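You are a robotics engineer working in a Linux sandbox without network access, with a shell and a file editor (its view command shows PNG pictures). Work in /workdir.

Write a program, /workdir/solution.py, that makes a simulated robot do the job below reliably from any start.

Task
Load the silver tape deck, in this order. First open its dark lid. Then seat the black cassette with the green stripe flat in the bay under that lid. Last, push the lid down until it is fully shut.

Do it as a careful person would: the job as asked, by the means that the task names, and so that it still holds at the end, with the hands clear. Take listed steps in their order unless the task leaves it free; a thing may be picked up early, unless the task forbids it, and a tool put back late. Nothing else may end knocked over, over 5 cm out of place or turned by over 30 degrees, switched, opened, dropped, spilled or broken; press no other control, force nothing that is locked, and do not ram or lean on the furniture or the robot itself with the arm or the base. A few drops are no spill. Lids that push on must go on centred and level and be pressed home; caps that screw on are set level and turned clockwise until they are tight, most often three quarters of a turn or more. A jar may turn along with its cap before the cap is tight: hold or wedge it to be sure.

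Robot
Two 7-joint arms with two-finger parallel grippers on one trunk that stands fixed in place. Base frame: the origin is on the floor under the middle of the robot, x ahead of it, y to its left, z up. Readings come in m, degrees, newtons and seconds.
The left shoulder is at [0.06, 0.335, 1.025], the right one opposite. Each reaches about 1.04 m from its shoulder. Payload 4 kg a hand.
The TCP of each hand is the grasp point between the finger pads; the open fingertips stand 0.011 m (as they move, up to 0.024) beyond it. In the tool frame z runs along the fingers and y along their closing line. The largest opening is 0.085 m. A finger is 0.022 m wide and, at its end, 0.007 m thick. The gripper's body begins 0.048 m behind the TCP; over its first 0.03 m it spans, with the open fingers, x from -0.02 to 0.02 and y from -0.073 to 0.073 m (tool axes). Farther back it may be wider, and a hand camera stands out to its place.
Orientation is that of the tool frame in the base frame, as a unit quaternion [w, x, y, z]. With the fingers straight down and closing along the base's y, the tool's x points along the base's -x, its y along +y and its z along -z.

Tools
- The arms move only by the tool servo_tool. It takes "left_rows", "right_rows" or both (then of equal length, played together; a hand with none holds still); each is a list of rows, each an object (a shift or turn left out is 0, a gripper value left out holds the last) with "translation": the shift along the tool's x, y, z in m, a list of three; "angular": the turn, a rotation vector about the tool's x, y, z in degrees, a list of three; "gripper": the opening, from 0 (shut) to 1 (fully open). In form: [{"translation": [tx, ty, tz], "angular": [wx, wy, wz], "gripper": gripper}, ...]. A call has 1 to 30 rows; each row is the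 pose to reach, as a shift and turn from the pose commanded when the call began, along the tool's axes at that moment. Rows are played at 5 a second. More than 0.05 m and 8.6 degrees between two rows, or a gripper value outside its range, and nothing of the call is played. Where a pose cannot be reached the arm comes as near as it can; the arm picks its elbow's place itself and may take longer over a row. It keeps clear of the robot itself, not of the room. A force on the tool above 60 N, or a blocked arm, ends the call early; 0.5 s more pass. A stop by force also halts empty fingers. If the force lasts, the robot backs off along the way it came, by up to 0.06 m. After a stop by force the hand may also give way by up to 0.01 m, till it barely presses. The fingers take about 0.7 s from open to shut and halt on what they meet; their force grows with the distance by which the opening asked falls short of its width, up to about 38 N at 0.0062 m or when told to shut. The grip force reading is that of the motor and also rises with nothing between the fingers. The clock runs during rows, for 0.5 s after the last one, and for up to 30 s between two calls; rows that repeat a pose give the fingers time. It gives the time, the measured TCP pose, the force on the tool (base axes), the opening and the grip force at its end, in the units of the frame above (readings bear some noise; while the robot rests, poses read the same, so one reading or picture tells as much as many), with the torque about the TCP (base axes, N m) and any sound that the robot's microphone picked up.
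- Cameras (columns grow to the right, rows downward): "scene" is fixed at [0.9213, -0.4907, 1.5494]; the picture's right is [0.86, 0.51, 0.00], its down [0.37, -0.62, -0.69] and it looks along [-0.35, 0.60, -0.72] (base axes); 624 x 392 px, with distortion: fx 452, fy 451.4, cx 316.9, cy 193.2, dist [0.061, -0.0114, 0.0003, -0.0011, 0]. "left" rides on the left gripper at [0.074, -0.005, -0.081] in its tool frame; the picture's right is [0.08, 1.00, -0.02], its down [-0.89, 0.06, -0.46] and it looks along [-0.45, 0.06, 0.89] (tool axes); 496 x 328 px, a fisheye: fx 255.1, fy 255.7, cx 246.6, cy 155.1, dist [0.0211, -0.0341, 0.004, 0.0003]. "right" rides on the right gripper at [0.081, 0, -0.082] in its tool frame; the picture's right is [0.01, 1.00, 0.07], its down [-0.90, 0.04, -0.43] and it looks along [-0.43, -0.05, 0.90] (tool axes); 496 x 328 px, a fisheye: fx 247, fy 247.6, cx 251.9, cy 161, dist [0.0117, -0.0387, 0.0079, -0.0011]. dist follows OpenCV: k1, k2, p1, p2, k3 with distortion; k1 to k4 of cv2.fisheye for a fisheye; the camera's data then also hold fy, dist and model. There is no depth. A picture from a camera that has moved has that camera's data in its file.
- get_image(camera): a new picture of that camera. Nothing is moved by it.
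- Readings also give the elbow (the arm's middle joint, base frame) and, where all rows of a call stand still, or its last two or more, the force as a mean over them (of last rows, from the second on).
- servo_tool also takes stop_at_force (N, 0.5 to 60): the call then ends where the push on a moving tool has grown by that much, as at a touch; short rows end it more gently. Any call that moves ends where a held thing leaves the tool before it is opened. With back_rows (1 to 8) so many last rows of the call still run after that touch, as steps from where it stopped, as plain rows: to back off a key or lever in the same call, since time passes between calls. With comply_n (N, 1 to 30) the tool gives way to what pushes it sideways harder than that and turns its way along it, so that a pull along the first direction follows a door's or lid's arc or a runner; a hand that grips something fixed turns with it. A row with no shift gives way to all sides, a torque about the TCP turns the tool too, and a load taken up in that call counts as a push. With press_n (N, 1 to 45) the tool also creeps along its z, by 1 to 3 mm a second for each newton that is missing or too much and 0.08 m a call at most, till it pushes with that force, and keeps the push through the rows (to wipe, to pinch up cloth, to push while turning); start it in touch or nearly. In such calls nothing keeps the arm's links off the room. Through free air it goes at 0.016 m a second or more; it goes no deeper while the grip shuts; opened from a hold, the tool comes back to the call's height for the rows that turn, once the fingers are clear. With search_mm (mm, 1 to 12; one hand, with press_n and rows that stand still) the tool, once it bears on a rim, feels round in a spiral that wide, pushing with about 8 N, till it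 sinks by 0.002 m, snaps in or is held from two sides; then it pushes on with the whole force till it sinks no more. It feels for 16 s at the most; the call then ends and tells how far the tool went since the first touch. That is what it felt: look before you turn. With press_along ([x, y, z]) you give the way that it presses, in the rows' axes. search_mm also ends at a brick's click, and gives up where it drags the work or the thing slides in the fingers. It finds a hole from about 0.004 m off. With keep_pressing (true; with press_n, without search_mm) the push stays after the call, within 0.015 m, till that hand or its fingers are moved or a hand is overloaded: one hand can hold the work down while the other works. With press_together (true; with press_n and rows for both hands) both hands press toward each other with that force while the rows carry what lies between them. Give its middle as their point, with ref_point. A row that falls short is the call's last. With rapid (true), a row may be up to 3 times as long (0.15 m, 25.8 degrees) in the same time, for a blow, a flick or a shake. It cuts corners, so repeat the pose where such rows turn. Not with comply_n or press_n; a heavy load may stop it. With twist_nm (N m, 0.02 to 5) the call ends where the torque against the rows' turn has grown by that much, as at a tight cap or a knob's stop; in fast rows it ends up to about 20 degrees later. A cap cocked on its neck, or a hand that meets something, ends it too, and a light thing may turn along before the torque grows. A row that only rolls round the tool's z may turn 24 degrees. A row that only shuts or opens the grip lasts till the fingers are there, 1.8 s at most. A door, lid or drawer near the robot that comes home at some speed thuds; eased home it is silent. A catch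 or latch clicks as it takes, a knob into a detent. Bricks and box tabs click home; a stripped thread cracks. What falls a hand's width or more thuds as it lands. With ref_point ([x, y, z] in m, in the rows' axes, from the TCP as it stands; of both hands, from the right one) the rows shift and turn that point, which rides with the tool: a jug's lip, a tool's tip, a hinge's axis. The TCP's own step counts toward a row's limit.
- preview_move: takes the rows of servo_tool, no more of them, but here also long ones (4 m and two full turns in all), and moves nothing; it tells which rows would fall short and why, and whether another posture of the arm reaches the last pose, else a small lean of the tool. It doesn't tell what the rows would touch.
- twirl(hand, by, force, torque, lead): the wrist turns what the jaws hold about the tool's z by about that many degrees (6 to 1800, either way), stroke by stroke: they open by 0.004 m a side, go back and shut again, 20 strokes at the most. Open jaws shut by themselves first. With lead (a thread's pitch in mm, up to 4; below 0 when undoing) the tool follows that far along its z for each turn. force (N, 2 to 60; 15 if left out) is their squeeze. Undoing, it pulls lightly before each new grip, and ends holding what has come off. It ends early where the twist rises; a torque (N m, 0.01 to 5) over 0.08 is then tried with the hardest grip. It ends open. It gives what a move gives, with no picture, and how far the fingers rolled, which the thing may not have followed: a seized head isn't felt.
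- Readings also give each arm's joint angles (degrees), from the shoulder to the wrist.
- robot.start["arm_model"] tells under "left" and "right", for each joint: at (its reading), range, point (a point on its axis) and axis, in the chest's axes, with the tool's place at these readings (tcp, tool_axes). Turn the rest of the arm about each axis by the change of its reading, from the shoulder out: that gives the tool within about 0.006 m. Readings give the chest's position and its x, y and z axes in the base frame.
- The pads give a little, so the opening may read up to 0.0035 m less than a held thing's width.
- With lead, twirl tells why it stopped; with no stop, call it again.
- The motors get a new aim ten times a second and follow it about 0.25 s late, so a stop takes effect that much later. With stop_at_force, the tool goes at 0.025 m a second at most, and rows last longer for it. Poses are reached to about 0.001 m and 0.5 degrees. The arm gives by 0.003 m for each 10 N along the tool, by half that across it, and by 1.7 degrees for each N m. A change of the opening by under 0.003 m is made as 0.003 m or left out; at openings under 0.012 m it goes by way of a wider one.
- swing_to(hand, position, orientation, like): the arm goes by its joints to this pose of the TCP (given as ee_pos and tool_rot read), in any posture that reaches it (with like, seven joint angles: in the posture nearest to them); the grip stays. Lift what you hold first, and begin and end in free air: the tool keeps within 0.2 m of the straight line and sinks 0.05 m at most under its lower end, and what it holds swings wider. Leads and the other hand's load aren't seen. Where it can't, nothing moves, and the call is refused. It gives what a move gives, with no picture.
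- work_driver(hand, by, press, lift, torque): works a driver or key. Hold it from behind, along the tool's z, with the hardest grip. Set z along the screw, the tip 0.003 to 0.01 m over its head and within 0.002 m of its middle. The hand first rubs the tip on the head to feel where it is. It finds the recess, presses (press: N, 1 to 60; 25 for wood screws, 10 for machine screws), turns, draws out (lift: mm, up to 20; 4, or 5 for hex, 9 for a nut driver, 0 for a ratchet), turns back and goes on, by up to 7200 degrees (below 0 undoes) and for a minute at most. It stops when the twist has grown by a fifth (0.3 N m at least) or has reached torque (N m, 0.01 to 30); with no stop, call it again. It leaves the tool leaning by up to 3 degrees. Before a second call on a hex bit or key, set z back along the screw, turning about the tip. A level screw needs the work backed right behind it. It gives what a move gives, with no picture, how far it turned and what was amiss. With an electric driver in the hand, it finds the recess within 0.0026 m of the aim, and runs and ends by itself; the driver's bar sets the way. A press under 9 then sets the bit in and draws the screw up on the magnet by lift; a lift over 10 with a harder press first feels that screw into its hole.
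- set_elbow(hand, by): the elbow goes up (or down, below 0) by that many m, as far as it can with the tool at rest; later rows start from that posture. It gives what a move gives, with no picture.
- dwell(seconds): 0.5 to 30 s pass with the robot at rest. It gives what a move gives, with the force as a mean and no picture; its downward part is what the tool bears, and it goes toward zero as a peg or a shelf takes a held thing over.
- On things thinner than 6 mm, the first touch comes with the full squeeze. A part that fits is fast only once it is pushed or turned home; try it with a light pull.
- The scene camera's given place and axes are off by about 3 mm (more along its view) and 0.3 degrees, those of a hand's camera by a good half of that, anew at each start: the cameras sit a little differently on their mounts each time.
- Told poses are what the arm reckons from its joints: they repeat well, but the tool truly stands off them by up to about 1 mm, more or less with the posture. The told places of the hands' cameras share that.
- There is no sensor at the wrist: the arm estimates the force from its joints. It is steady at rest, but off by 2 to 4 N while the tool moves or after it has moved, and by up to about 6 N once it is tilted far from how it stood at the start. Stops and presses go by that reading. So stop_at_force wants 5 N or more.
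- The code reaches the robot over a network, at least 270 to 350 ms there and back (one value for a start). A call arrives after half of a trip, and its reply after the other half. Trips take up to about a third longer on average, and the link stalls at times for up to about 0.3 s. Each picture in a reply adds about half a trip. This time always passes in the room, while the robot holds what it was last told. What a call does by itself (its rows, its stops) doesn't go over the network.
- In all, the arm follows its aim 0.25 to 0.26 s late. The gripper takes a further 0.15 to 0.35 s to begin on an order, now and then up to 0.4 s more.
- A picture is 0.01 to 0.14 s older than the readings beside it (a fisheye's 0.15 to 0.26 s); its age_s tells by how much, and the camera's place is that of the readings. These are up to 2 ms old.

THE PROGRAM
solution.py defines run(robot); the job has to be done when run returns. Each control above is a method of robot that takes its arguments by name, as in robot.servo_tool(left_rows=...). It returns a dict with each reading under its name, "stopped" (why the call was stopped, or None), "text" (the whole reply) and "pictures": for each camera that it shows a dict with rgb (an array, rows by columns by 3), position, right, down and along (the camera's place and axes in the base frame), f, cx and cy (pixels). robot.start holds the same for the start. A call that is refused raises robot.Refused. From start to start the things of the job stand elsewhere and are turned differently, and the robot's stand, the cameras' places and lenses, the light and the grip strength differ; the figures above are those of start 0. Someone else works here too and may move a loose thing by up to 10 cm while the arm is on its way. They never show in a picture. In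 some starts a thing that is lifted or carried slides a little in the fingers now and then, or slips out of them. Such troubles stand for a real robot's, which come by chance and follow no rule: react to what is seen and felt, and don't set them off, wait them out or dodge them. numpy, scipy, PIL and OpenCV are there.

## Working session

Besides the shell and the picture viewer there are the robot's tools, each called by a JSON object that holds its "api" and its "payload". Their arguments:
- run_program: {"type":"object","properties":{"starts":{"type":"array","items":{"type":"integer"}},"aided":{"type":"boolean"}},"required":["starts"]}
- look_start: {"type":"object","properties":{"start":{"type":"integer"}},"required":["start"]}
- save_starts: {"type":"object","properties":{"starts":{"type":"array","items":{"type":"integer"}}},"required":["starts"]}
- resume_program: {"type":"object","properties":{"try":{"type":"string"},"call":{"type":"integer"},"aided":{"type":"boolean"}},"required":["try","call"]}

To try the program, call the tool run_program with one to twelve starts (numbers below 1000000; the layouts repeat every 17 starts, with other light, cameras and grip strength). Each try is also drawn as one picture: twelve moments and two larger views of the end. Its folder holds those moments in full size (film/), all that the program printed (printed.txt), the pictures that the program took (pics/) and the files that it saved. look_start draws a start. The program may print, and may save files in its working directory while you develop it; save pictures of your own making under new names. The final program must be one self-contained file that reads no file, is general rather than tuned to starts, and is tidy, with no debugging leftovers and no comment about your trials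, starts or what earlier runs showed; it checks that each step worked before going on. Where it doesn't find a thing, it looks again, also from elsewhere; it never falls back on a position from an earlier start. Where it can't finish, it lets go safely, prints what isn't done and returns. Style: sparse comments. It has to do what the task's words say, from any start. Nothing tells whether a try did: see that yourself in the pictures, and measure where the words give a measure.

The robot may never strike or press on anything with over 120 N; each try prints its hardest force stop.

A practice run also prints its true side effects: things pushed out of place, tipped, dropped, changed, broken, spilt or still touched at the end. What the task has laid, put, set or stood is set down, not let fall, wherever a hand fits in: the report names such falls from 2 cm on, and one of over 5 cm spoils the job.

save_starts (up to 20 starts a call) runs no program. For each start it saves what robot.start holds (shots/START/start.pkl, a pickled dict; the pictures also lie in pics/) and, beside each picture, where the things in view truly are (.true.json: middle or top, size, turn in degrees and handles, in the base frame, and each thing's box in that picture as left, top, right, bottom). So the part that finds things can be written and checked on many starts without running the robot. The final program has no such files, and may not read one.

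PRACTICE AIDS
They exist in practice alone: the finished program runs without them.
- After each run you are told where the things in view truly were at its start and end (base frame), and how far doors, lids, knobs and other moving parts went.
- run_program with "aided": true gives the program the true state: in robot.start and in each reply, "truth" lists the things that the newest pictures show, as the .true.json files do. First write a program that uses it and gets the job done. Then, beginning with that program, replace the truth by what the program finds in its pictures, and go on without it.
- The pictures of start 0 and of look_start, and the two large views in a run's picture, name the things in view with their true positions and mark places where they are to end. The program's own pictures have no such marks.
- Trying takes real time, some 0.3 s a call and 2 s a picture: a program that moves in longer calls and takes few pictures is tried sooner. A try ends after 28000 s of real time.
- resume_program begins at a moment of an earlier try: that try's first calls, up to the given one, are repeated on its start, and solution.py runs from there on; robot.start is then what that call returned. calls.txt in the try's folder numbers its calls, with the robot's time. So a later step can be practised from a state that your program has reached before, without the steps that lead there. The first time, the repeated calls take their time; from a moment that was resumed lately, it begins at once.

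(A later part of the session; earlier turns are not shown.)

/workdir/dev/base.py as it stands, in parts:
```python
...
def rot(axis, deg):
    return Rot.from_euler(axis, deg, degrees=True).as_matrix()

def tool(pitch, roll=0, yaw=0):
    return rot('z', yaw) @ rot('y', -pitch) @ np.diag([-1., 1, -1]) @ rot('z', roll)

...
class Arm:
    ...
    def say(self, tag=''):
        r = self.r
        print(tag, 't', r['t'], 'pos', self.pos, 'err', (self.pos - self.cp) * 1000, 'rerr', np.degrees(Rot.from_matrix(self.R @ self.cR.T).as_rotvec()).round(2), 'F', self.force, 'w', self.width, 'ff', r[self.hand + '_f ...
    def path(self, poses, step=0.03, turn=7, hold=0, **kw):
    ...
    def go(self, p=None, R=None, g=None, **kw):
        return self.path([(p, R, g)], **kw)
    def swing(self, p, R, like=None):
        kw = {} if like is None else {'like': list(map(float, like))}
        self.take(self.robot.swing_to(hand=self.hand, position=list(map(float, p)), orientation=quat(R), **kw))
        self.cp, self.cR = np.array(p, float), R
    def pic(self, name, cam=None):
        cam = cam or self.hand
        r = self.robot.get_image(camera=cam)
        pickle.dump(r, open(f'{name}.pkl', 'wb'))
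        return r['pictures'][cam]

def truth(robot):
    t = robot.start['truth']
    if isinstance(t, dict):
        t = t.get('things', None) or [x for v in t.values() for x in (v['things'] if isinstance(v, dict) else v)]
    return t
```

{"api": "run_program", "payload": {"starts": [1], "aided": true}}

```text
start 1: the program ran to its end; ended at 22 s after 15 calls; force stops 0; side effects: none; picture: runs/002_start1/film.png
truly, at the start (base frame, m): tape deck lid middle [0.812, 0.031, 0.869], turned to -0.0 degrees (shut 0.0, open 100.0); cassette tape middle [0.578, 0.111, 0.812], turned -51.0 degrees; tape deck bay top [0.816, 0.031, 0.85], turned -83.0 degrees; cassette tape middle [0.603, -0.065, 0.812], turned -91.0 degrees; lid middle [0.727, -0.261, 0.914], turned -106.0 degrees; tape deck stop key middle [0.732, -0.033, 0.853], slid to -0.0 (shut 0.0, open 0.003); tea tin middle [0.727, -0.261, 0.863], turned -106.0 degrees; tape deck fast forward key middle [0.727, 0.003, 0.853], slid to -0.0 (shut 0.0, open 0.003); tape deck play key middle [0.723, 0.039, 0.853], slid to -0.0 (shut 0.0, open 0.003); tape deck rewind key middle [0.719, 0.074, 0.853], slid to -0.0 (shut 0.0, open 0.003)
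truly, at the end (base frame, m): tape deck lid middle [0.812, 0.031, 0.869], turned to -0.0 degrees (shut 0.0, open 100.0); cassette tape middle [0.578, 0.111, 0.812], turned -51.0 degrees; tape deck bay top [0.816, 0.031, 0.85], turned -83.0 degrees; tape deck fast forward key middle [0.727, 0.003, 0.853], slid to -0.0 (shut 0.0, open 0.003); tape deck play key middle [0.723, 0.039, 0.853], slid to -0.0 (shut 0.0, open 0.003); tape deck stop key middle [0.732, -0.033, 0.853], slid to -0.0 (shut 0.0, open 0.003); tape deck rewind key middle [0.719, 0.074, 0.853], slid to -0.0 (shut 0.0, open 0.003); tape deck middle [0.833, 0.033, 0.836], turned -83.0 degrees; cassette tape middle [0.603, -0.065, 0.812], turned -91.0 degrees; archive bench slide top drawer middle [0.701, -0.002, 0.68], slid to 0.0 (shut 0.0, open 0.368); record player stop key middle [0.692, 0.268, 0.872], slid to -0.0 (shut 0.0, open 0.002); lid middle [0.727, -0.261, 0.914], turned -106.0 degrees; tea tin middle [0.727, -0.261, 0.863], turned -106.0 degrees; slide scanner power switch middle [0.83, -0.239, 0.866], slid to 0.0 (shut 0.0, open 0.014); record player start key middle [0.686, 0.318, 0.872], slid to -0.0 (shut 0.0, open 0.002); record player tone arm middle [0.848, 0.312, 0.91], turned to -0.0 degrees (shut 0.0, open 4.0)
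truly, parts that move: tape deck lid turns from 0 (shut) to 100 (open) degrees: -0 at the start, -0 to -0 on the way, -0 at the end; tape deck stop key slides from 0 (shut) to 3 (open) mm: -0 at the start, -0 to -0 on the way, -0 at the end; tape deck fast forward key slides from 0 (shut) to 3 (open) mm: -0 at the start, -0 to -0 on the way, -0 at the end; tape deck play key slides from 0 (shut) to 3 (open) mm: -0 at the start, -0 to -0 on the way, -0 at the end; tape deck rewind key slides from 0 (shut) to 3 (open) mm: -0 at the start, -0 to -0 on the way, -0 at the end; record player stop key slides from 0 (shut) to 2 (open) mm: -0 at the start, -0 to -0 on the way, -0 at the end; archive bench slide top drawer slides from 0 (shut) to 368 (open) mm: 0 at the start, 0 to 0 on the way, 0 at the end; record player start key slides from 0 (shut) to 2 (open) mm: -0 at the start, -0 to -0 on the way, -0 at the end
'shut_open': [0.0, 0.003]}]
 t 2.5 pos [0.6156 0.007  0.9884] err [-0.2166  0.0828 -0.6   ] rerr [-0.24  0.1  -0.14] F [-0.2  0.5  2.2] w 0.0853 ff 0.1 q [24.5, 55.4, -27.6, 32.1, 22.7, 95.5, 148.0] stop None None
t: 2.5
left_ee_pos: [0.3373, 0.1677, 1.1916]
left_tool_rot: [0.001, 0.0, 1.0, 0.0]
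left_force: [0.0, -0.3, -1.4]
left_torque: [0.1, -0.02, 0.04]
left_width: 0.0853
left_finger_force: 0.1
left_joint angles: [29.2, 1.6, -1.0, 78.2, 0.1, 100.1, 149.9]
left_elbow: [0.0729, 0.329, 1.445]
right_ee_pos: [0.6156, 0.007, 0.9884]
right_tool_rot: [-0.001, -0.059, 0.998, -0.002]
right_force: [-0.2, 0.5, 2.2]
right_torque: [-0.05, -0.23, 0.02]
right_width: 0.0853
right_finger_force: 0.1
right_joint angles: [24.5, 55.4, -27.6, 32.1, 22.7, 95.5, 148.0]
right_elbow: [0.3761, -0.193, 1.2661]
right joints allow a turn about the tool's z of: [340.0, -30.0]
chest position: [-0.0001, 0.0002, 1.0249]
chest axes: [[1.0, 0.0, 0.0], [0.0, 1.0, -0.0001], [0.0, 0.0001, 1.0]]
dict_keys(['stopped', 'text', 't', 'left_ee_pos', 'left_tool_rot', 'left_force', 'left_torque', 'left_width', 'left_finger_force', 'left_joint angles', 'left_elbow', 'right_ee_pos', 'right_tool_rot', 'right_force', 'right_torque', 'right_width', 'right_finger_force', 'right_joint angles', 'right_elbow', "right joints allow a turn about the tool's z of", 'chest position', 'chest axes', 'truth', 'pictures']) dict_keys([])
 t 4.8 pos [0.7443 0.0235 0.9295] err [-0.5719  0.9398  0.5   ] rerr [-0.14  0.23 -0.01] F [-1.8  1.6 -0.2] w 0.0853 ff 0.1 q [24.0, 56.1, -21.6, 46.1, 33.3, 60.0, 142.1] stop None None
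 t 7.0 pos [0.7747 0.0264 0.8997] err [0.046  0.2298 0.7   ] rerr [0.24 0.26 0.27] F [-3.3  0.9  0.9] w 0.0853 ff 0.1 q [30.8, 51.9, -4.9, 70.1, 55.1, 26.0, 110.7] stop None None
 t 10.1 pos [0.6651 0.0134 1.0191] err [-0.3532  0.4663  0.1   ] rerr [ 0.16 -0.15  0.23] F [-3.2  0.7  0.5] w 0.0853 ff 0.0 q [35.5, 31.9, -5.6, 85.7, 51.9, 32.5, 110.2] stop None None
 t 16.2 pos [0.6655 0.0128 1.0193] err [ 0.0468 -0.1337  0.3   ] rerr [-0.09  0.25 -0.24] F [-2.6  0.4  0.7] w 0.0853 ff 0.0 q [66.7, 35.9, 42.8, 91.3, 4.0, 16.1, -36.3] stop None None
 t 18.5 pos [0.7555 0.0248 0.91  ] err [0.7007 1.0365 1.    ] rerr [-0.07 -0.   -0.24] F [-1.7  1.1  0.5] w 0.0853 ff 0.0 q [53.2, 51.9, 33.6, 80.1, 0.6, 8.8, -35.3] stop None None
 t 21.0 pos [0.7156 0.0191 0.8998] err [0.5101 0.1497 0.8   ] rerr [-0.12 -0.09  0.02] F [-3.2  1.5  1.8] w 0.0853 ff 0.0 q [76.9, 75.9, 60.4, 102.0, -27.0, -32.0, -44.2] stop None None
```

```bash
cd /workdir && ls runs/002_start1 runs/002_start1/pics; cat runs/002_start1/calls.txt | cut -c1-200; cat > dev/mont.py <<'E'
import sys,pickle,cv2,numpy as np
def load(f):
    if f.endswith('.pkl'):
        r=pickle.load(open(f,'rb')); p=list(r['pictures'].values())[0] if 'pictures' in r else r
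        return np.ascontiguousarray(p['rgb'][:,:,::-1])
    return cv2.imread(f)
if __name__=='__main__':
    cols=int(sys.argv[1]); W=int(sys.argv[2]); H=W*328//496
    ims=[]
    for f in sys.argv[3:]:
        im=cv2.resize(load(f),(W,H),interpolation=cv2.INTER_CUBIC if W>496 else cv2.INTER_AREA)
        cv2.putText(im,f.replace('runs/','').replace('pics/',''),(5,15),0,.45,(0,255,255),1); ims.append(im)
    while len(ims)%cols: ims.append(ims[0]*0)
    cv2.imwrite('/workdir/v/z.png',np.vstack([np.hstack(ims[i:i+cols]) for i in range(0,len(ims),cols)]))
E
python3 dev/mont.py 2 744 runs/002_start1/{a,b,c,d,e,f}.pkl
```

```text
runs/002_start1:
a.pkl
b.pkl
c.pkl
c_s.pkl
calls.txt
d.pkl
e.pkl
f.pkl
f_s.pkl
film
film.png
pics
printed.txt
solution.py

runs/002_start1/pics:
000_left.json
000_left.png
000_right.json
000_right.png
000_scene.json
000_scene.png
002_right.json
002_right.png
004_right.json
004_right.png
007_right.json
007_right.png
008_scene.json
008_scene.png
012_right.json
012_right.png
014_right.json
014_right.png
016_right.json
016_right.png
018_scene.json
018_scene.png
1 2.5 s servo_tool
2 2.8 s get_image
3 4.8 s servo_tool
4 5.1 s get_image
5 7.0 s servo_tool
6 7.3 s get_image
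7 7.8 s get_image
8 10.1 s servo_tool
9 16.2 s servo_tool
10 16.5 s get_image
11 18.5 s servo_tool
12 18.8 s get_image
13 21.0 s servo_tool
14 21.3 s get_image
15 21.8 s get_image
```

View /workdir/v/z.png

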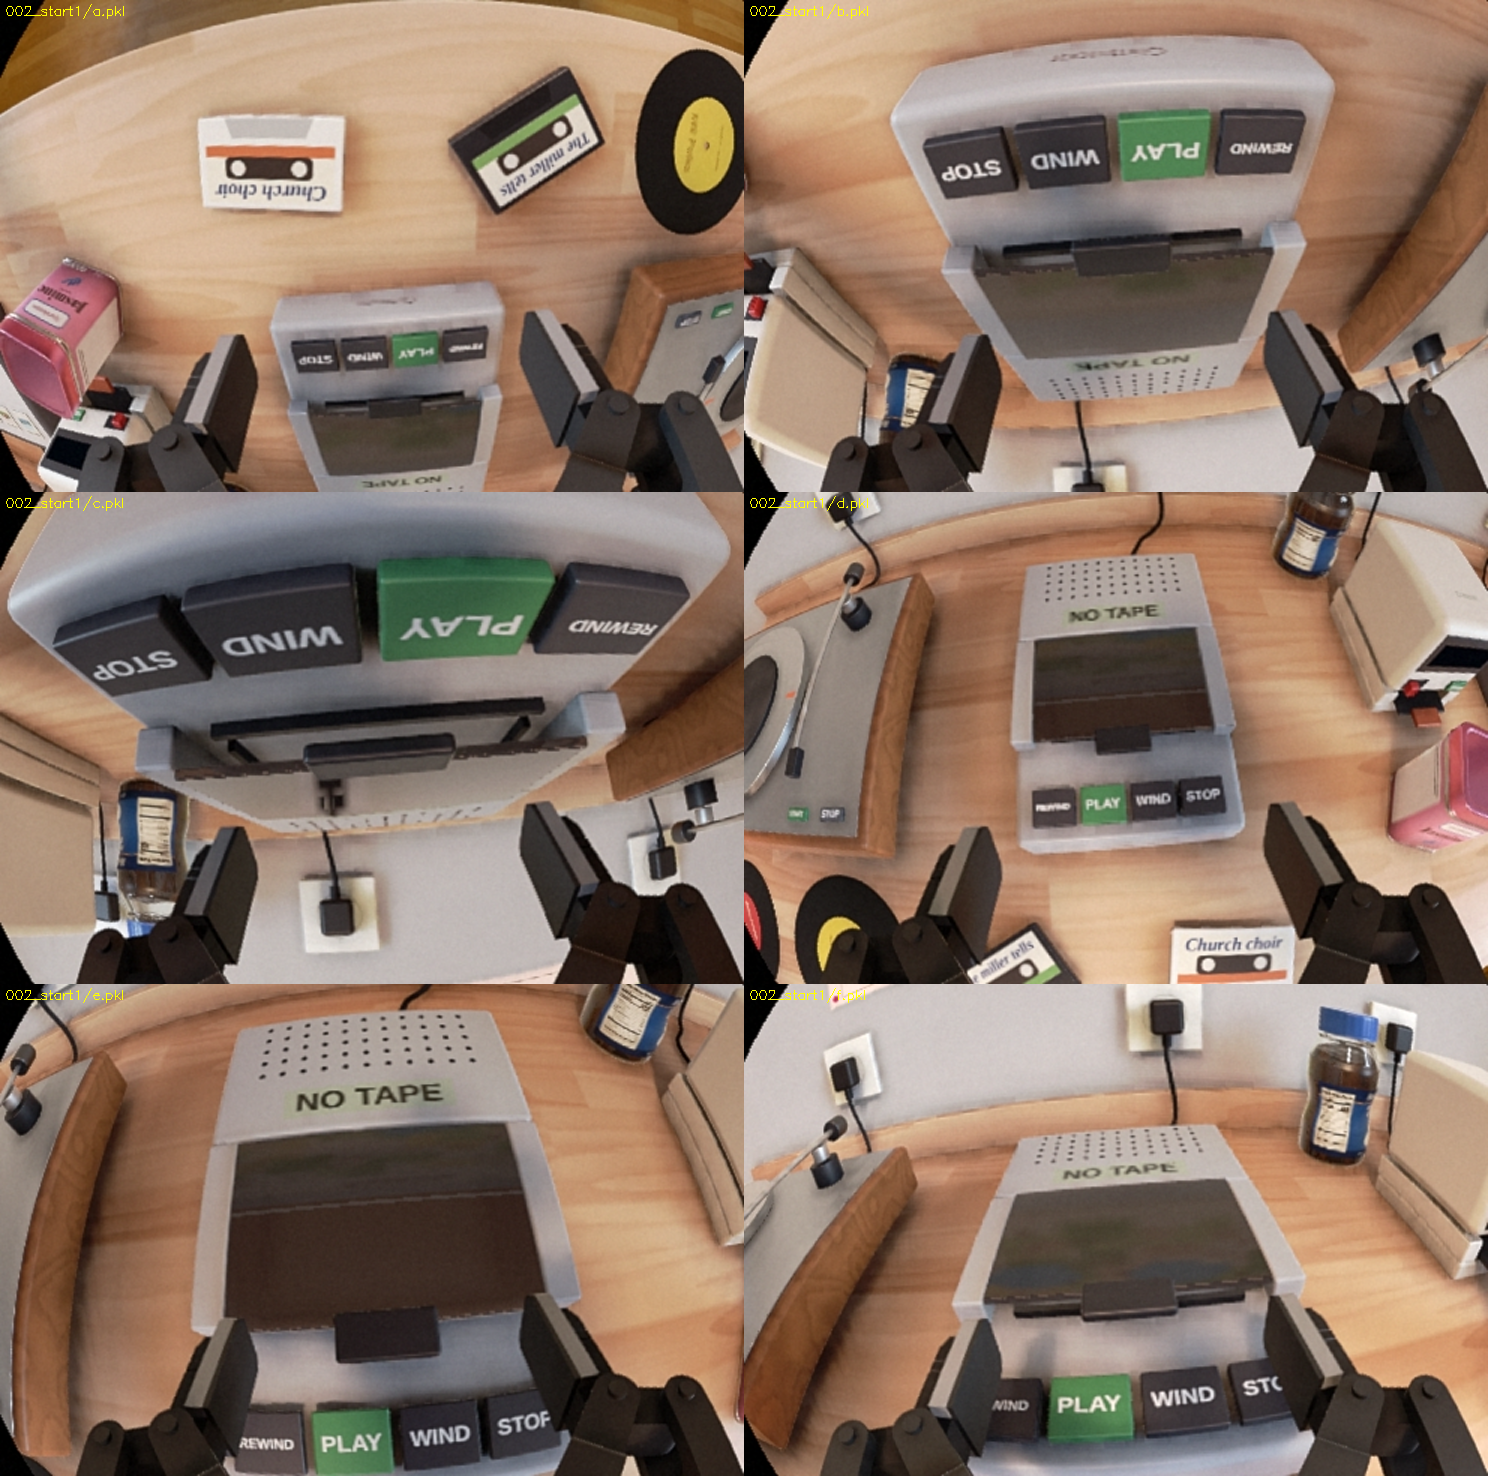

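```bash
cd /workdir && cat > dev/cam.py <<'E'
import numpy as np, cv2, pickle
from scipy.spatial.transform import Rotation as Rot
def project(c,P):
    P=np.asarray(P,float)
    A=np.array([c['right'],c['down'],c['along']])
    X=(P-np.array(c['position']))@A.T
    x,y,z=X[...,0],X[...,1],X[...,2]
    k=c['dist']
    if c['model']=='fisheye':
        r=np.hypot(x,y)+1e-12; t=np.arctan2(r,z); t2=t*t
        s=t*(1+t2*(k[0]+t2*(k[1]+t2*(k[2]+t2*k[3]))))/r
        a,b=x*s,y*s
    else:
        x,y=x/z,y/z; r2=x*x+y*y; s=1+r2*(k[0]+r2*(k[1]+r2*k[4]))
        a=x*s+2*k[2]*x*y+k[3]*(r2+2*x*x); b=y*s+k[2]*(r2+2*y*y)+2*k[3]*x*y
    return np.stack([c['f']*a+c['cx'],c['fy']*b+c['cy']],-1)
def loadpic(f):
    r=pickle.load(open(f,'rb')); return list(r['pictures'].values())[0]
def ortho(c,O,D,w,ur,vr,res=0.00025,grid=True):
    u=np.arange(ur[1],ur[0],-res); v=np.arange(vr[1],vr[0],-res)
    V,U=np.meshgrid(v,u)
    P=O+np.stack([U,V,U*0+w],-1)@D.T
    m=project(c,P).astype(np.float32)
    im=cv2.remap(np.ascontiguousarray(c['rgb'][:,:,::-1]),m[...,0],m[...,1],cv2.INTER_CUBIC)
    im=(255*(im/255.)**0.6).astype(np.uint8)
    if grid:
        for a in np.arange(-300,300,10):
            for b in np.arange(-300,300,10):
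                cv2.circle(im,(int(round((vr[1]-b/1000)/res)),int(round((ur[1]-a/1000)/res))),1,(0,0,255),-1)
            cv2.putText(im,str(a),(0,int((ur[1]-a/1000)/res)+4),0,.35,(255,0,0),1)
            cv2.putText(im,str(a),(int((vr[1]-a/1000)/res)-10,10),0,.35,(255,0,0),1)
    return im
E
python3 -c "
import sys;sys.path.insert(0,'dev')
from cam import *
O=np.array([0.864,0.037,0.869]);D=Rot.from_euler('z',6.9,degrees=True).as_matrix()
L=lambda n:loadpic(f'runs/002_start1/{n}.pkl')
R=lambda n,w:ortho(L(n),O,D,w,(-.17,.02),(-.09,.09))
cv2.imwrite('v/z.png',np.vstack([np.hstack([R('e',0.002),R('b',0.002)]),np.hstack([R('f',-0.013),R('b',-0.013)])]))
"
```

```text
(no output)
```

View /workdir/v/z.png

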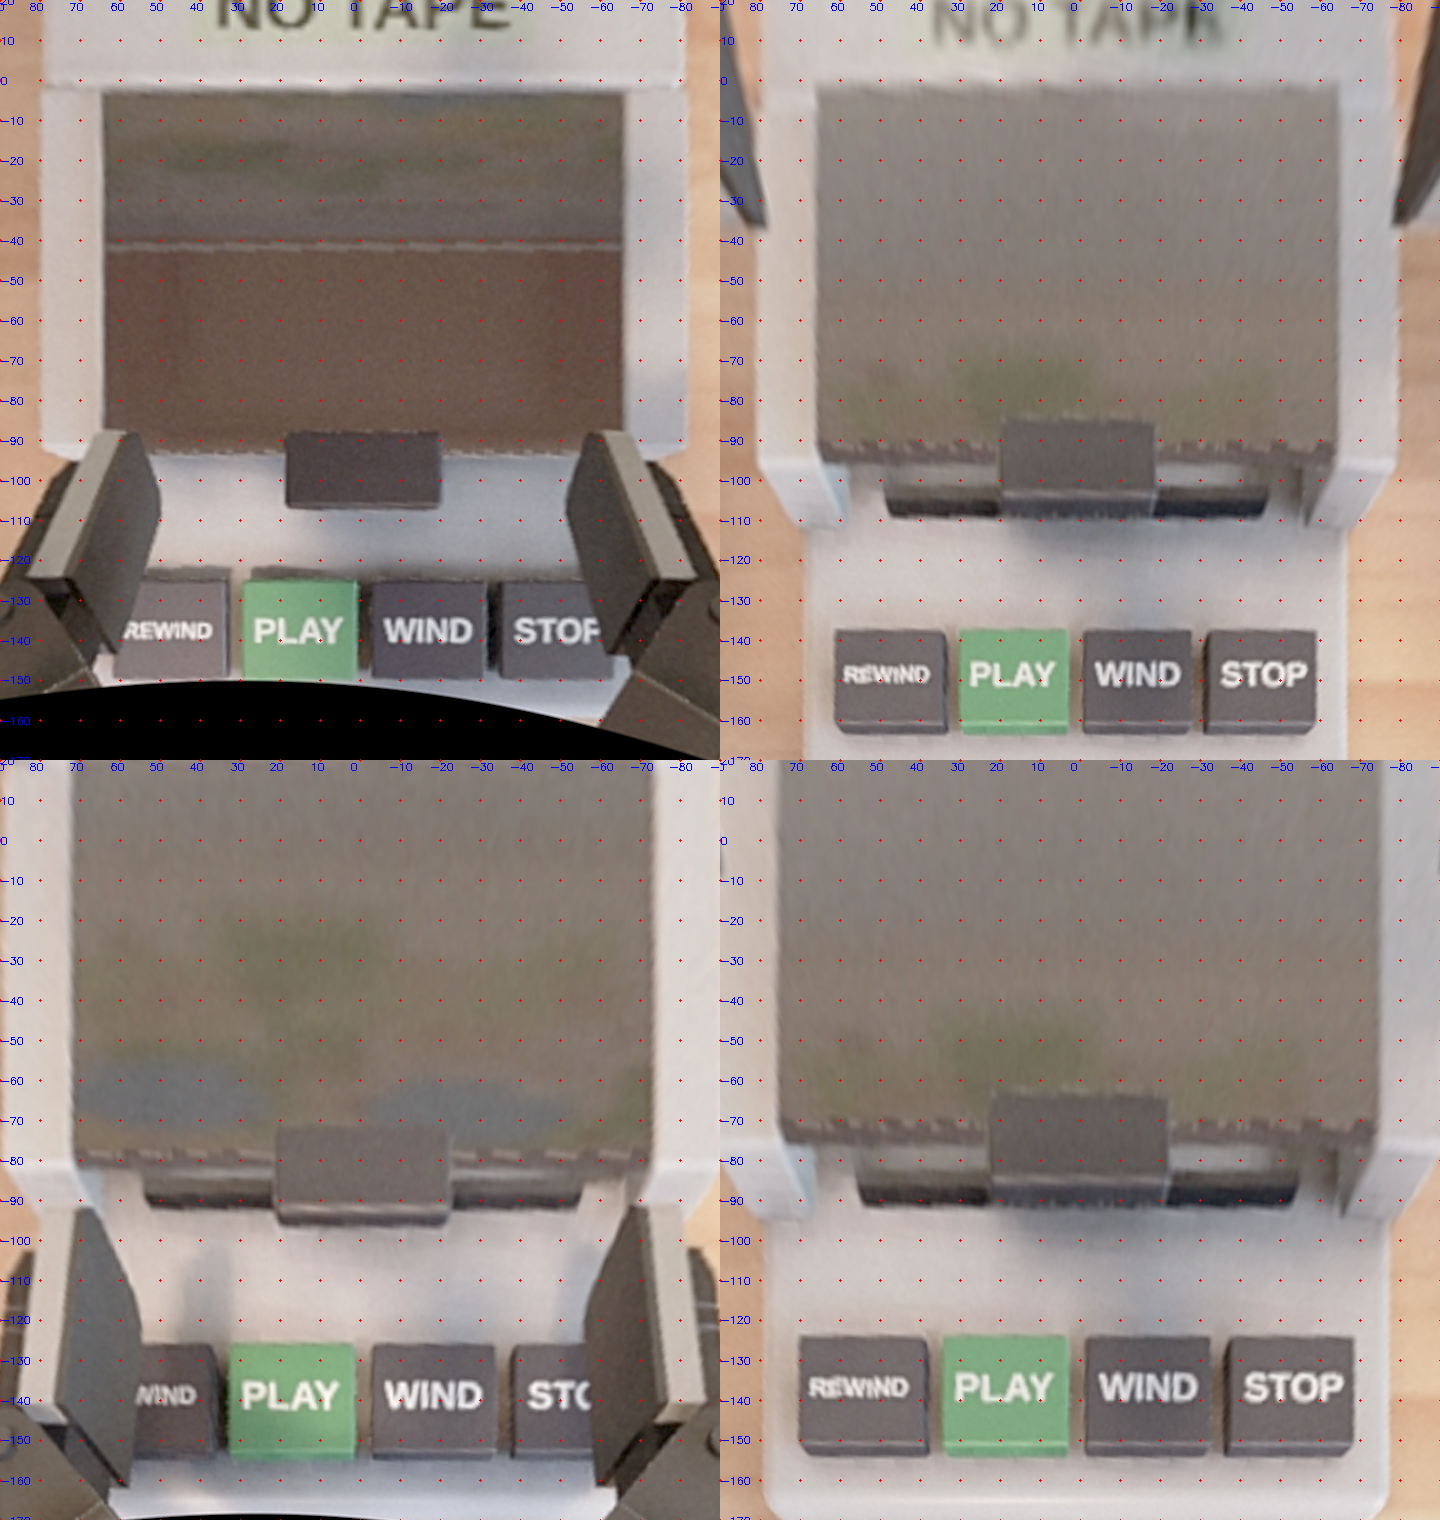

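```bash
cd /workdir && cat >> dev/base.py <<'E'

def ext(w):
    return 0.011 + np.sqrt(0.0575 ** 2 - (w / 2 - 0.0055) ** 2) - 0.044

def deck_truth(th):
    lid = [t for t in th if t['name'] == 'tape deck lid'][0]
    piv = np.array(lid['pivot']); yaw = np.degrees(np.arctan2(-lid['axis'][0], lid['axis'][1]))
    return piv, yaw

def tr(robot, cam='scene'):
    r = robot.get_image(camera=cam)
    for t in r['truth']:
        if t['name'] == 'tape deck lid': print('   LID', t['now'], t['pivot'])
        if t['name'] == 'cassette tape': print('   CAS', t['centre'], t['yaw'], t['tilt'], t['foot_top_z'])
    return r
E
cat > dev/e2.py <<'E'
def run(robot):
    piv, yaw = deck_truth(truth(robot))
    D = rot('z', yaw)
    P = lambda u, v, w: piv + D @ np.array([u, v, w])
    a = Arm(robot, 'right')
    R = tool(42, 180, yaw)
    a.swing(P(-0.2, 0, 0.15), R, like=[20, 40, -20, 80, 40, 40, -50]); a.say()
    off = np.array([0.006, 0, ext(0.038) - 0.0035])
    G = lambda ang: piv + D @ rot('y', ang) @ np.array([-0.1015, 0, 0.001]) - R @ off
    a.go(G(0) - R[:, 2] * 0.03, R, 0.05); a.say()
    a.go(G(0), R, 0.05, step=0.01, stop_at_force=8); a.say()
    a.go(g=0.03); a.say(); a.pic('a')
    for ang in [3, 6, 10]:
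        r = a.go(G(ang), hold=2); a.say(ang); print([l for l in r['text'].split('\n') if 'sound' in l or 'click' in l])
    tr(robot)
    r = a.path([(G(x), R) for x in range(15, 41, 5)], hold=2); a.say(40)
    r = a.path([(G(x), R) for x in range(45, 61, 5)], hold=2); a.say(60)
    a.pic('b'); tr(robot)
    a.go(g=0.05); a.say()
    r = a.go(G(60) - R[:, 2] * 0.05, hold=5); a.say(); print(r['text'])
    tr(robot); a.pic('c')
E
cat dev/base.py dev/e2.py > solution.py
```

```text
(no output)
```

{"api": "run_program", "payload": {"starts": [1], "aided": true}}

```text
start 1: the program ran to its end; ended at 33 s after 17 calls; force stops 0; side effects: none; picture: runs/003_start1/film.png
truly, at the start (base frame, m): tape deck lid middle [0.812, 0.031, 0.869], turned to -0.0 degrees (shut 0.0, open 100.0); cassette tape middle [0.578, 0.111, 0.812], turned -51.0 degrees; tape deck bay top [0.816, 0.031, 0.85], turned -83.0 degrees; cassette tape middle [0.603, -0.065, 0.812], turned -91.0 degrees; lid middle [0.727, -0.261, 0.914], turned -106.0 degrees; tape deck stop key middle [0.732, -0.033, 0.853], slid to -0.0 (shut 0.0, open 0.003); tea tin middle [0.727, -0.261, 0.863], turned -106.0 degrees; tape deck fast forward key middle [0.727, 0.003, 0.853], slid to -0.0 (shut 0.0, open 0.003); tape deck play key middle [0.723, 0.039, 0.853], slid to -0.0 (shut 0.0, open 0.003); tape deck rewind key middle [0.719, 0.074, 0.853], slid to -0.0 (shut 0.0, open 0.003)
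truly, at the end (base frame, m): tape deck lid middle [0.838, 0.034, 0.915], turned to 60.3 degrees (shut 0.0, open 100.0); cassette tape middle [0.578, 0.111, 0.812], turned -51.0 degrees; tape deck bay top [0.815, 0.032, 0.85], turned -83.0 degrees; tape deck fast forward key middle [0.727, 0.003, 0.853], slid to -0.0 (shut 0.0, open 0.003); tape deck play key middle [0.723, 0.039, 0.853], slid to -0.0 (shut 0.0, open 0.003); tape deck stop key middle [0.731, -0.033, 0.853], slid to -0.0 (shut 0.0, open 0.003); tape deck rewind key middle [0.719, 0.075, 0.853], slid to -0.0 (shut 0.0, open 0.003); tape deck middle [0.832, 0.033, 0.836], turned -83.0 degrees; cassette tape middle [0.603, -0.065, 0.812], turned -91.0 degrees; record player stop key middle [0.692, 0.268, 0.872], slid to -0.0 (shut 0.0, open 0.002); lid middle [0.727, -0.261, 0.914], turned -106.0 degrees; slide scanner power switch middle [0.83, -0.239, 0.866], slid to 0.0 (shut 0.0, open 0.014); record player tone arm middle [0.848, 0.312, 0.91], turned to -0.0 degrees (shut 0.0, open 4.0); tea tin middle [0.727, -0.261, 0.863], turned -106.0 degrees; record player start key middle [0.686, 0.318, 0.872], slid to -0.0 (shut 0.0, open 0.002); archive bench slide top drawer middle [0.701, -0.002, 0.68], slid to 0.0 (shut 0.0, open 0.368)
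truly, parts that move: tape deck lid turns from 0 (shut) to 100 (open) degrees: -0 at the start, -0 to 60.3 on the way, 60.3 at the end; tape deck stop key slides from 0 (shut) to 3 (open) mm: -0 at the start, -0 to -0 on the way, -0 at the end; tape deck fast forward key slides from 0 (shut) to 3 (open) mm: -0 at the start, -0 to -0 on the way, -0 at the end; tape deck play key slides from 0 (shut) to 3 (open) mm: -0 at the start, -0 to -0 on the way, -0 at the end; tape deck rewind key slides from 0 (shut) to 3 (open) mm: -0 at the start, -0 to -0 on the way, -0 at the end; record player stop key slides from 0 (shut) to 2 (open) mm: -0 at the start, -0 to -0 on the way, -0 at the end; slide scanner power switch slides from 0 (shut) to 14 (open) mm: 0 at the start, 0 to 0 on the way, 0 at the end; record player start key slides from 0 (shut) to 2 (open) mm: -0 at the start, -0 to -0 on the way, -0 at the end
886 -2.9076] rerr [-0.09  0.59 -0.06] F [-1.3  1.7 -2. ] w 0.04 ff 60.5 q [31.8, 50.7, -4.5, 73.8, 52.3, 26.6, -68.4] stop None None
[]
6 t 20.3 pos [0.7462 0.023  0.8895] err [-0.3848  0.2321 -1.501 ] rerr [-0.12  0.44  0.06] F [-5.1  0.4 -2.1] w 0.04 ff 58.9 q [31.5, 50.2, -5.1, 73.5, 51.9, 27.1, -67.6] stop None None
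[]
10 t 21.7 pos [0.7473 0.023  0.8973] err [-0.3322  0.1052 -0.7069] rerr [-0.05  0.44  0.2 ] F [-3.8  1.1 -1.4] w 0.04 ff 58.8 q [31.1, 49.7, -5.7, 73.2, 51.5, 27.8, -66.6] stop None None
[]
   LID 9.8 [0.864, 0.037, 0.869]
   CAS [0.578, 0.111, 0.812] -51.0 0 [0.806, 0.818]
   CAS [0.603, -0.065, 0.812] -91.0 0 [0.806, 0.818]
40 t 24.7 pos [0.7691 0.0256 0.9458] err [-1.0411 -0.0232  0.3942] rerr [-0.1   0.44  0.31] F [-7.5 -0.4  0.7] w 0.04 ff 59.2 q [27.5, 49.4, -11.8, 64.5, 46.3, 35.9, -55.9] stop None None
60 t 26.7 pos [0.7959 0.0287 0.9684] err [-1.27   -0.1994  0.6016] rerr [0.01 0.44 0.35] F [-5.  -1.   0.2] w 0.04 ff 59.3 q [25.8, 51.9, -14.9, 55.3, 43.5, 41.3, -49.0] stop None None
   LID 59.9 [0.864, 0.037, 0.869]
   CAS [0.578, 0.111, 0.812] -51.0 0 [0.806, 0.818]
   CAS [0.603, -0.065, 0.812] -91.0 0 [0.806, 0.818]
 t 29.2 pos [0.7976 0.029  0.9683] err [0.43   0.1006 0.5016] rerr [ 0.06 -0.02 -0.01] F [-1.5  0.8  0. ] w 0.05 ff 0.1 q [26.2, 51.9, -14.2, 55.7, 44.0, 40.6, -50.1] stop None None
 t 31.4 pos [0.7643 0.0253 1.0049] err [ 0.3434  0.4265 -0.0557] rerr [ 0.12 -0.02  0.13] F [-0.6 -0.1 -0.3] w 0.05 ff 0.1 q [26.9, 45.7, -14.1, 61.4, 43.4, 41.7, -51.4] stop None None
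t: 31.4
left_ee_pos: [0.3374, 0.1676, 1.1916]
left_tool_rot: [0.001, 0.0, 1.0, 0.0]
left_force: [0.0, -2.4, 0.0]
left_mean force: [-0.15, -2.63, -0.1]
left_torque: [0.3, -0.1, -0.01]
left_width: 0.0853
left_finger_force: 0.1
left_joint angles: [29.1, 1.6, -1.0, 78.2, 0.0, 100.1, 149.9]
left_elbow: [0.0729, 0.329, 1.445]
right_ee_pos: [0.7643, 0.0253, 1.0049]
right_tool_rot: [-0.023, 0.932, 0.057, 0.358]
right_force: [-0.6, -0.1, -0.3]
right_mean force: [-0.92, -0.12, 0.04]
right_torque: [0.11, -0.03, -0.16]
right_width: 0.05
right_finger_force: 0.1
right_joint angles: [26.9, 45.7, -14.1, 61.4, 43.4, 41.7, -51.4]
right_elbow: [0.3299, -0.199, 1.3201]
right joints allow a turn about the tool's z of: [180.0, -240.0]
chest position: [-0.0001, 0.0001, 1.0249]
chest axes: [[1.0, 0.0, 0.0], [0.0, 1.0, 0.0], [0.0, 0.0, 1.0]]
   LID 60.3 [0.864, 0.037, 0.869]
   CAS [0.578, 0.111, 0.812] -51.0 0 [0.806, 0.818]
   CAS [0.603, -0.065, 0.812] -91.0 0 [0.806, 0.818]
```

```bash
cd /workdir && head -8 runs/003_start1/printed.txt; ls runs/003_start1/pics runs/003_start1/film; python3 dev/mont.py 2 620 runs/003_start1/{a,b,c}.pkl $(ls runs/003_start1/pics/*scene.png | tail -3)
```

```text
 t 11.3 pos [0.665  0.0128 1.0182] err [-0.4532 -0.1337 -0.8   ] rerr [-0.16 -0.04 -0.1 ] F [-4.   0.7 -0.1] w 0.0853 ff 0.1 q [33.1, 32.9, -8.9, 82.1, 46.7, 36.9, -63.5] stop None None
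 t 13.3 pos [0.7263 0.0206 0.9024] err [ 0.299   0.3272 -0.2912] rerr [-0.16 -0.04 -0.1 ] F [-1.5  0.2 -0.4] w 0.0504 ff 0.1 q [33.4, 47.0, -3.3, 77.9, 53.4, 26.3, -71.0] stop None None
 t 15.3 pos [0.7462 0.023  0.8804] err [0.2709 0.3116 0.0032] rerr [-0.16 -0.04 -0.1 ] F [-3.6  0.8  1.1] w 0.0504 ff 0.0 q [32.7, 50.8, -3.1, 74.4, 53.3, 25.5, -70.2] stop None None
 t 16.9 pos [0.7458 0.0231 0.8805] err [-0.1291  0.4116  0.1032] rerr [-0.05 -0.03 -0.06] F [-3.7  2.8  1.8] w 0.04 ff 60.0 q [32.7, 50.8, -3.1, 74.5, 53.3, 25.4, -70.3] stop None None
3 t 18.9 pos [0.7459 0.023  0.8828] err [-0.2191  0.2886 -2.9076] rerr [-0.09  0.59 -0.06] F [-1.3  1.7 -2. ] w 0.04 ff 60.5 q [31.8, 50.7, -4.5, 73.8, 52.3, 26.6, -68.4] stop None None
[]
6 t 20.3 pos [0.7462 0.023  0.8895] err [-0.3848  0.2321 -1.501 ] rerr [-0.12  0.44  0.06] F [-5.1  0.4 -2.1] w 0.04 ff 58.9 q [31.5, 50.2, -5.1, 73.5, 51.9, 27.1, -67.6] stop None None
[]
runs/003_start1/film:
00_0s.png
01_11s.png
02_11s.png
03_17s.png
04_17s.png
05_22s.png
06_22s.png
07_28s.png
08_28s.png
09_32s.png
10_32s.png
11_33s.png

runs/003_start1/pics:
000_left.json
000_left.png
000_right.json
000_right.png
000_scene.json
000_scene.png
007_right.json
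007_right.png
011_scene.json
011_scene.png
014_right.json
014_right.png
015_scene.json
015_scene.png
018_scene.json
018_scene.png
019_right.json
019_right.png
```

View /workdir/v/z.png

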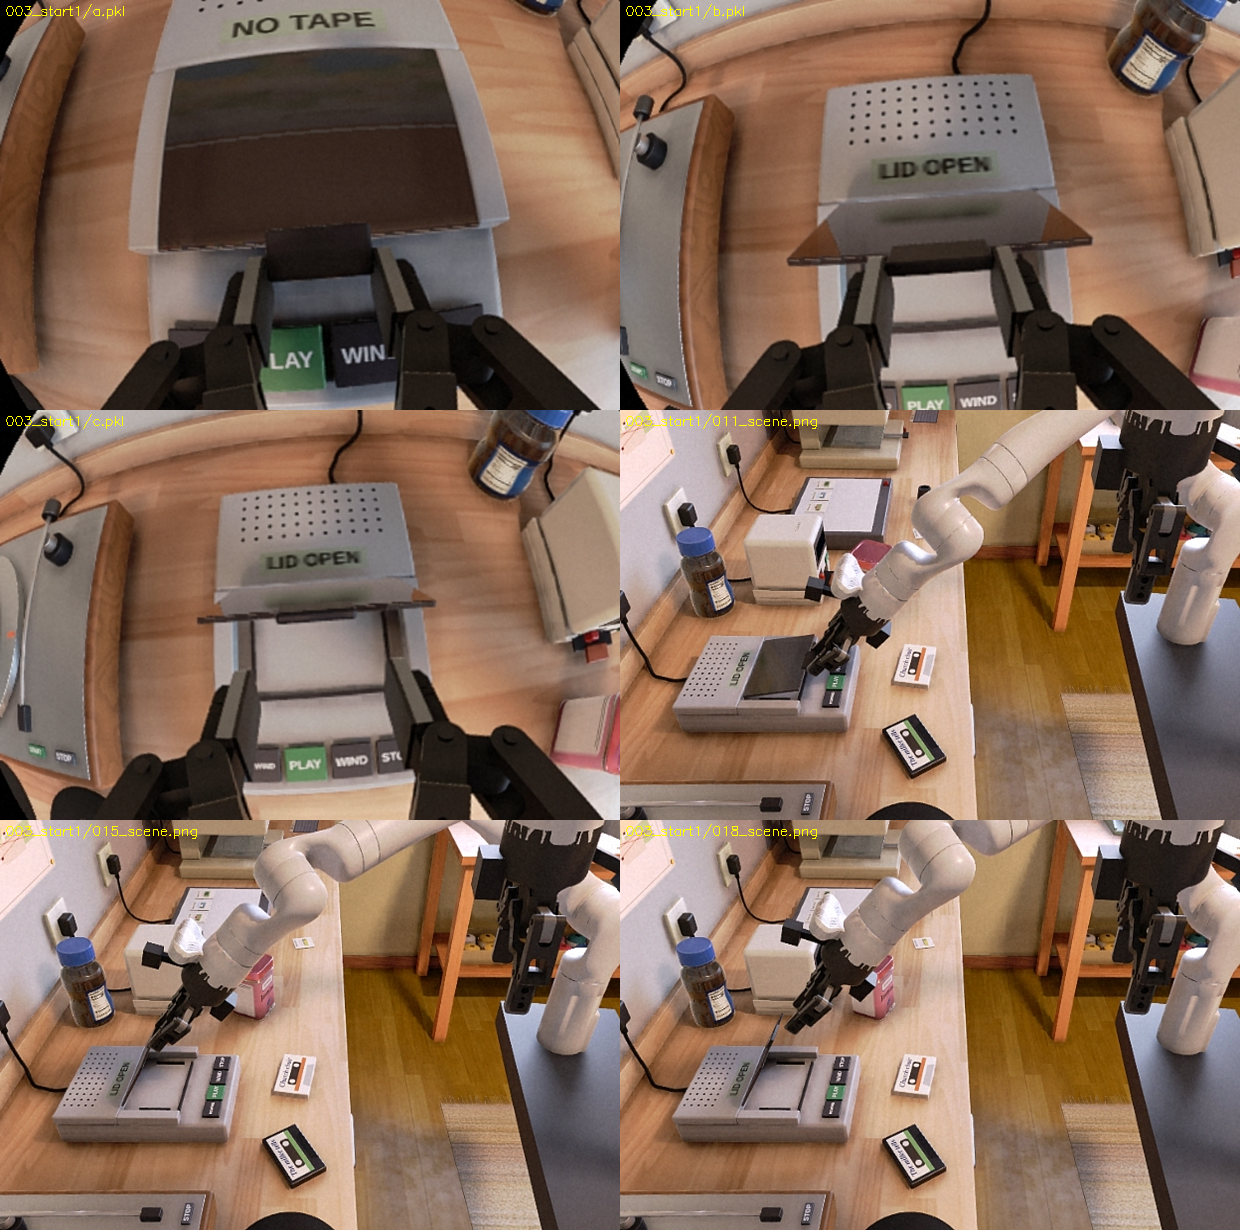

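```bash
cd /workdir && cat > dev/e3.py <<'E'
def run(robot):
    a = Arm(robot, 'right')
    th = tr(robot)['truth']
    piv, yaw = deck_truth(th)
    D = rot('z', yaw)
    P = lambda u, v, w: piv + D @ np.array([u, v, w])
    R = tool(52, 180, yaw)
    off = np.array([0.011, 0, ext(0.05)])
    G = lambda ang: piv + D @ rot('y', ang) @ np.array([-0.07, 0, -0.0015]) - R @ off
    a.go(G(45) - R[:, 2] * 0.04, R)
    a.go(G(45)); a.say()
    for ang in (70, 85, 96, 100):
        a.path([(G(x), R) for x in (ang - 8, ang)][ang == 100:], hold=2); a.say(ang); tr(robot, 'right')
    a.go(P(-0.13, 0, 0.08), tool(40, 180, yaw)); a.pic('a')
    a.go(P(-0.13, 0, 0.08), tool(25, 90, yaw)); a.pic('b')
    a.go(P(-0.08, 0, 0.04), tool(25, 90, yaw), 0.07); a.pic('c')
    a.go(P(-0.18, 0, 0.10), tool(25, 90, yaw))
    a.go(P(-0.12, 0, 0.07), tool(10, 0, yaw)); a.pic('d')
    cas = max([t for t in th if t['name'] == 'cassette tape'], key=lambda t: t['centre'][1])
    c = np.array(cas['centre'])
    roll = (90 - (cas['yaw'] + 90)) % 360
    R = tool(0, roll)
    a.go(c + [0, 0, 0.14], R, 0.085); a.say(); a.pic('e')
    a.go(c + [0, 0, 0.05], R, 0.085); a.say(); a.pic('f')
    a.go(c + [0, 0, 0.015], R, 0.076); a.say()
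    a.go(c + [0, 0, 0.0], R, step=0.001, stop_at_force=6); a.say('touch'); print(cas, ext(a.width))
    a.go(c + [0, 0, 0.0 + ext(0.064) - 0.001], R); a.say()
    a.go(g=0.0); a.say('grip'); a.pic('g')
    a.go(c + [0, 0, 0.12]); a.say(); a.pic('h'); tr(robot)
E
cat dev/base.py dev/e3.py > solution.py
```

```text
(no output)
```

{"api": "resume_program", "payload": {"try": "003_start1", "call": 17, "aided": true}}

```text
start 1: the program ran to its end; ended at 76 s after 32 calls; force stops 0; side effects: none; picture: runs/004_start1/film.png
truly, at the start (base frame, m): tape deck lid middle [0.812, 0.031, 0.869], turned to -0.0 degrees (shut 0.0, open 100.0); cassette tape middle [0.578, 0.111, 0.812], turned -51.0 degrees; tape deck bay top [0.816, 0.031, 0.85], turned -83.0 degrees; cassette tape middle [0.603, -0.065, 0.812], turned -91.0 degrees; lid middle [0.727, -0.261, 0.914], turned -106.0 degrees; tape deck stop key middle [0.732, -0.033, 0.853], slid to -0.0 (shut 0.0, open 0.003); tea tin middle [0.727, -0.261, 0.863], turned -106.0 degrees; tape deck fast forward key middle [0.727, 0.003, 0.853], slid to -0.0 (shut 0.0, open 0.003); tape deck play key middle [0.723, 0.039, 0.853], slid to -0.0 (shut 0.0, open 0.003); tape deck rewind key middle [0.719, 0.074, 0.853], slid to -0.0 (shut 0.0, open 0.003)
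truly, at the end (base frame, m): tape deck lid middle [0.873, 0.038, 0.921], turned to 100.0 degrees (shut 0.0, open 100.0); cassette tape middle [0.565, 0.073, 0.812], turned -51.0 degrees; tape deck bay top [0.815, 0.032, 0.85], turned -83.0 degrees; tape deck rewind key middle [0.719, 0.075, 0.853], slid to -0.0 (shut 0.0, open 0.003); tape deck play key middle [0.723, 0.039, 0.853], slid to -0.0 (shut 0.0, open 0.003); tape deck fast forward key middle [0.727, 0.003, 0.853], slid to -0.0 (shut 0.0, open 0.003); record player stop key middle [0.692, 0.268, 0.872], slid to -0.0 (shut 0.0, open 0.002); cassette tape middle [0.603, -0.065, 0.812], turned -91.0 degrees; yellow label record middle [0.555, 0.292, 0.807], turned 4.0 degrees; tape deck stop key middle [0.731, -0.033, 0.853], slid to -0.0 (shut 0.0, open 0.003); record player start key middle [0.686, 0.318, 0.872], slid to -0.0 (shut 0.0, open 0.002); tape deck middle [0.832, 0.033, 0.836], turned -83.0 degrees; archive bench slide top drawer middle [0.701, -0.002, 0.68], slid to 0.0 (shut 0.0, open 0.368); record player tone arm middle [0.848, 0.312, 0.91], turned to -0.0 degrees (shut 0.0, open 4.0); record player arm pivot middle [0.899, 0.318, 0.9], turned to 0.0 degrees (shut 0.0, open 50.0); record player middle [0.795, 0.432, 0.849], turned -83.0 degrees
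truly, parts that move: tape deck lid turns from 0 (shut) to 100 (open) degrees: -0 at the start, -0 to 100 on the way, 100 at the end; tape deck stop key slides from 0 (shut) to 3 (open) mm: -0 at the start, -0 to -0 on the way, -0 at the end; tape deck fast forward key slides from 0 (shut) to 3 (open) mm: -0 at the start, -0 to -0 on the way, -0 at the end; tape deck play key slides from 0 (shut) to 3 (open) mm: -0 at the start, -0 to -0 on the way, -0 at the end; tape deck rewind key slides from 0 (shut) to 3 (open) mm: -0 at the start, -0 to -0 on the way, -0 at the end; record player stop key slides from 0 (shut) to 2 (open) mm: -0 at the start, -0 to -0 on the way, -0 at the end; slide scanner power switch slides from 0 (shut) to 14 (open) mm: 0 at the start, 0 to 0 on the way, 0 at the end; record player start key slides from 0 (shut) to 2 (open) mm: -0 at the start, -0 to -0 on the way, -0 at the end
0.578, 0.111, 0.812] -51.0 0 [0.806, 0.818]
   CAS [0.603, -0.065, 0.812] -91.0 0 [0.806, 0.818]
 t 62.5 pos [0.588  0.1363 0.9576] err [10.  25.3  5.6] rerr [ 3.21 -1.53 -9.98] F [ 0.1 -0.2 -1.5] w 0.0853 ff 0.0 q [36.2, 66.5, -45.0, 15.6, 40.8, 98.6, 71.5] stop None None
 t 64.4 pos [0.59   0.1415 0.8678] err [12.  30.5  5.8] rerr [ 3.26 -1.43 -9.72] F [-0.9  0.2 -1.4] w 0.0853 ff 0.0 q [31.6, 69.3, -47.0, 30.5, 42.7, 85.4, 65.8] stop None None
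 t 66.7 pos [0.5912 0.1433 0.8352] err [13.2 32.3  8.2] rerr [  3.16  -1.38 -10.33] F [ 0.4 -0.9  3.9] w 0.0765 ff 1.4 q [31.3, 71.2, -46.1, 32.5, 42.7, 81.9, 64.6] stop None None
STOP t 68.7 pos [0.5907 0.1428 0.8352] err [12.7 31.8 23.2] rerr [  3.1   -1.23 -10.24] F [ 0.1 -1.1  1.6] w 0.076 ff 0.7 q [31.3, 71.1, -46.0, 32.6, 42.6, 82.0, 64.6] stop stopped in row 6 (right hand): the force on the tool changed by as much as was asked; the commanded pose now lies on the row's line, as far along as the tool got None
touch t 68.7 pos [0.5907 0.1428 0.8352] err [0. 0. 0.] rerr [0. 0. 0.] F [ 0.1 -1.1  1.6] w 0.076 ff 0.7 q [31.3, 71.1, -46.0, 32.6, 42.6, 82.0, 64.6] stop stopped in row 6 (right hand): the force on the tool changed by as much as was asked; the commanded pose now lies on the row's line, as far along as the tool got None
{'name': 'cassette tape', 'centre': [0.578, 0.111, 0.812], 'size': [0.1, 0.064, 0.012], 'yaw': -51.0, 'tilt': 0, 'foot_top_z': [0.806, 0.818]} 0.014434164902525692
 t 70.0 pos [0.5782 0.1121 0.8319] err [0.2    1.1    2.8706] rerr [0.31 0.11 0.33] F [-0.9  1.   5.1] w 0.0765 ff 1.6 q [28.2, 69.2, -46.8, 39.4, 43.2, 82.2, 73.3] stop None None
STOP t 72.2 pos [0.5786 0.1122 0.8325] err [0.6    1.2    3.4706] rerr [ 0.16 -0.2   0.18] F [-1.1 -0.8  2.5] w 0.0216 ff 56.8 q [28.4, 69.1, -46.5, 39.4, 43.2, 82.2, 73.1] stop stopped in row 1 (right hand): the held thing left the tool; the commanded pose is now the measured one None
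grip t 72.2 pos [0.5786 0.1122 0.8325] err [0. 0. 0.] rerr [0. 0. 0.] F [-1.1 -0.8  2.5] w 0.0216 ff 56.8 q [28.4, 69.1, -46.5, 39.4, 43.2, 82.2, 73.1] stop stopped in row 1 (right hand): the held thing left the tool; the commanded pose is now the measured one None
 t 74.4 pos [0.578  0.1113 0.9322] err [0.  0.3 0.2] rerr [0.05 0.1  0.  ] F [-0.8 -0.2 -0.2] w 0.0 ff 53.8 q [31.8, 64.7, -46.1, 27.4, 40.8, 95.0, 78.0] stop None None
   LID 100.0 [0.864, 0.037, 0.869]
   CAS [0.565, 0.073, 0.812] -51.0 0 [0.806, 0.818]
   CAS [0.603, -0.065, 0.812] -91.0 0 [0.806, 0.818]
```

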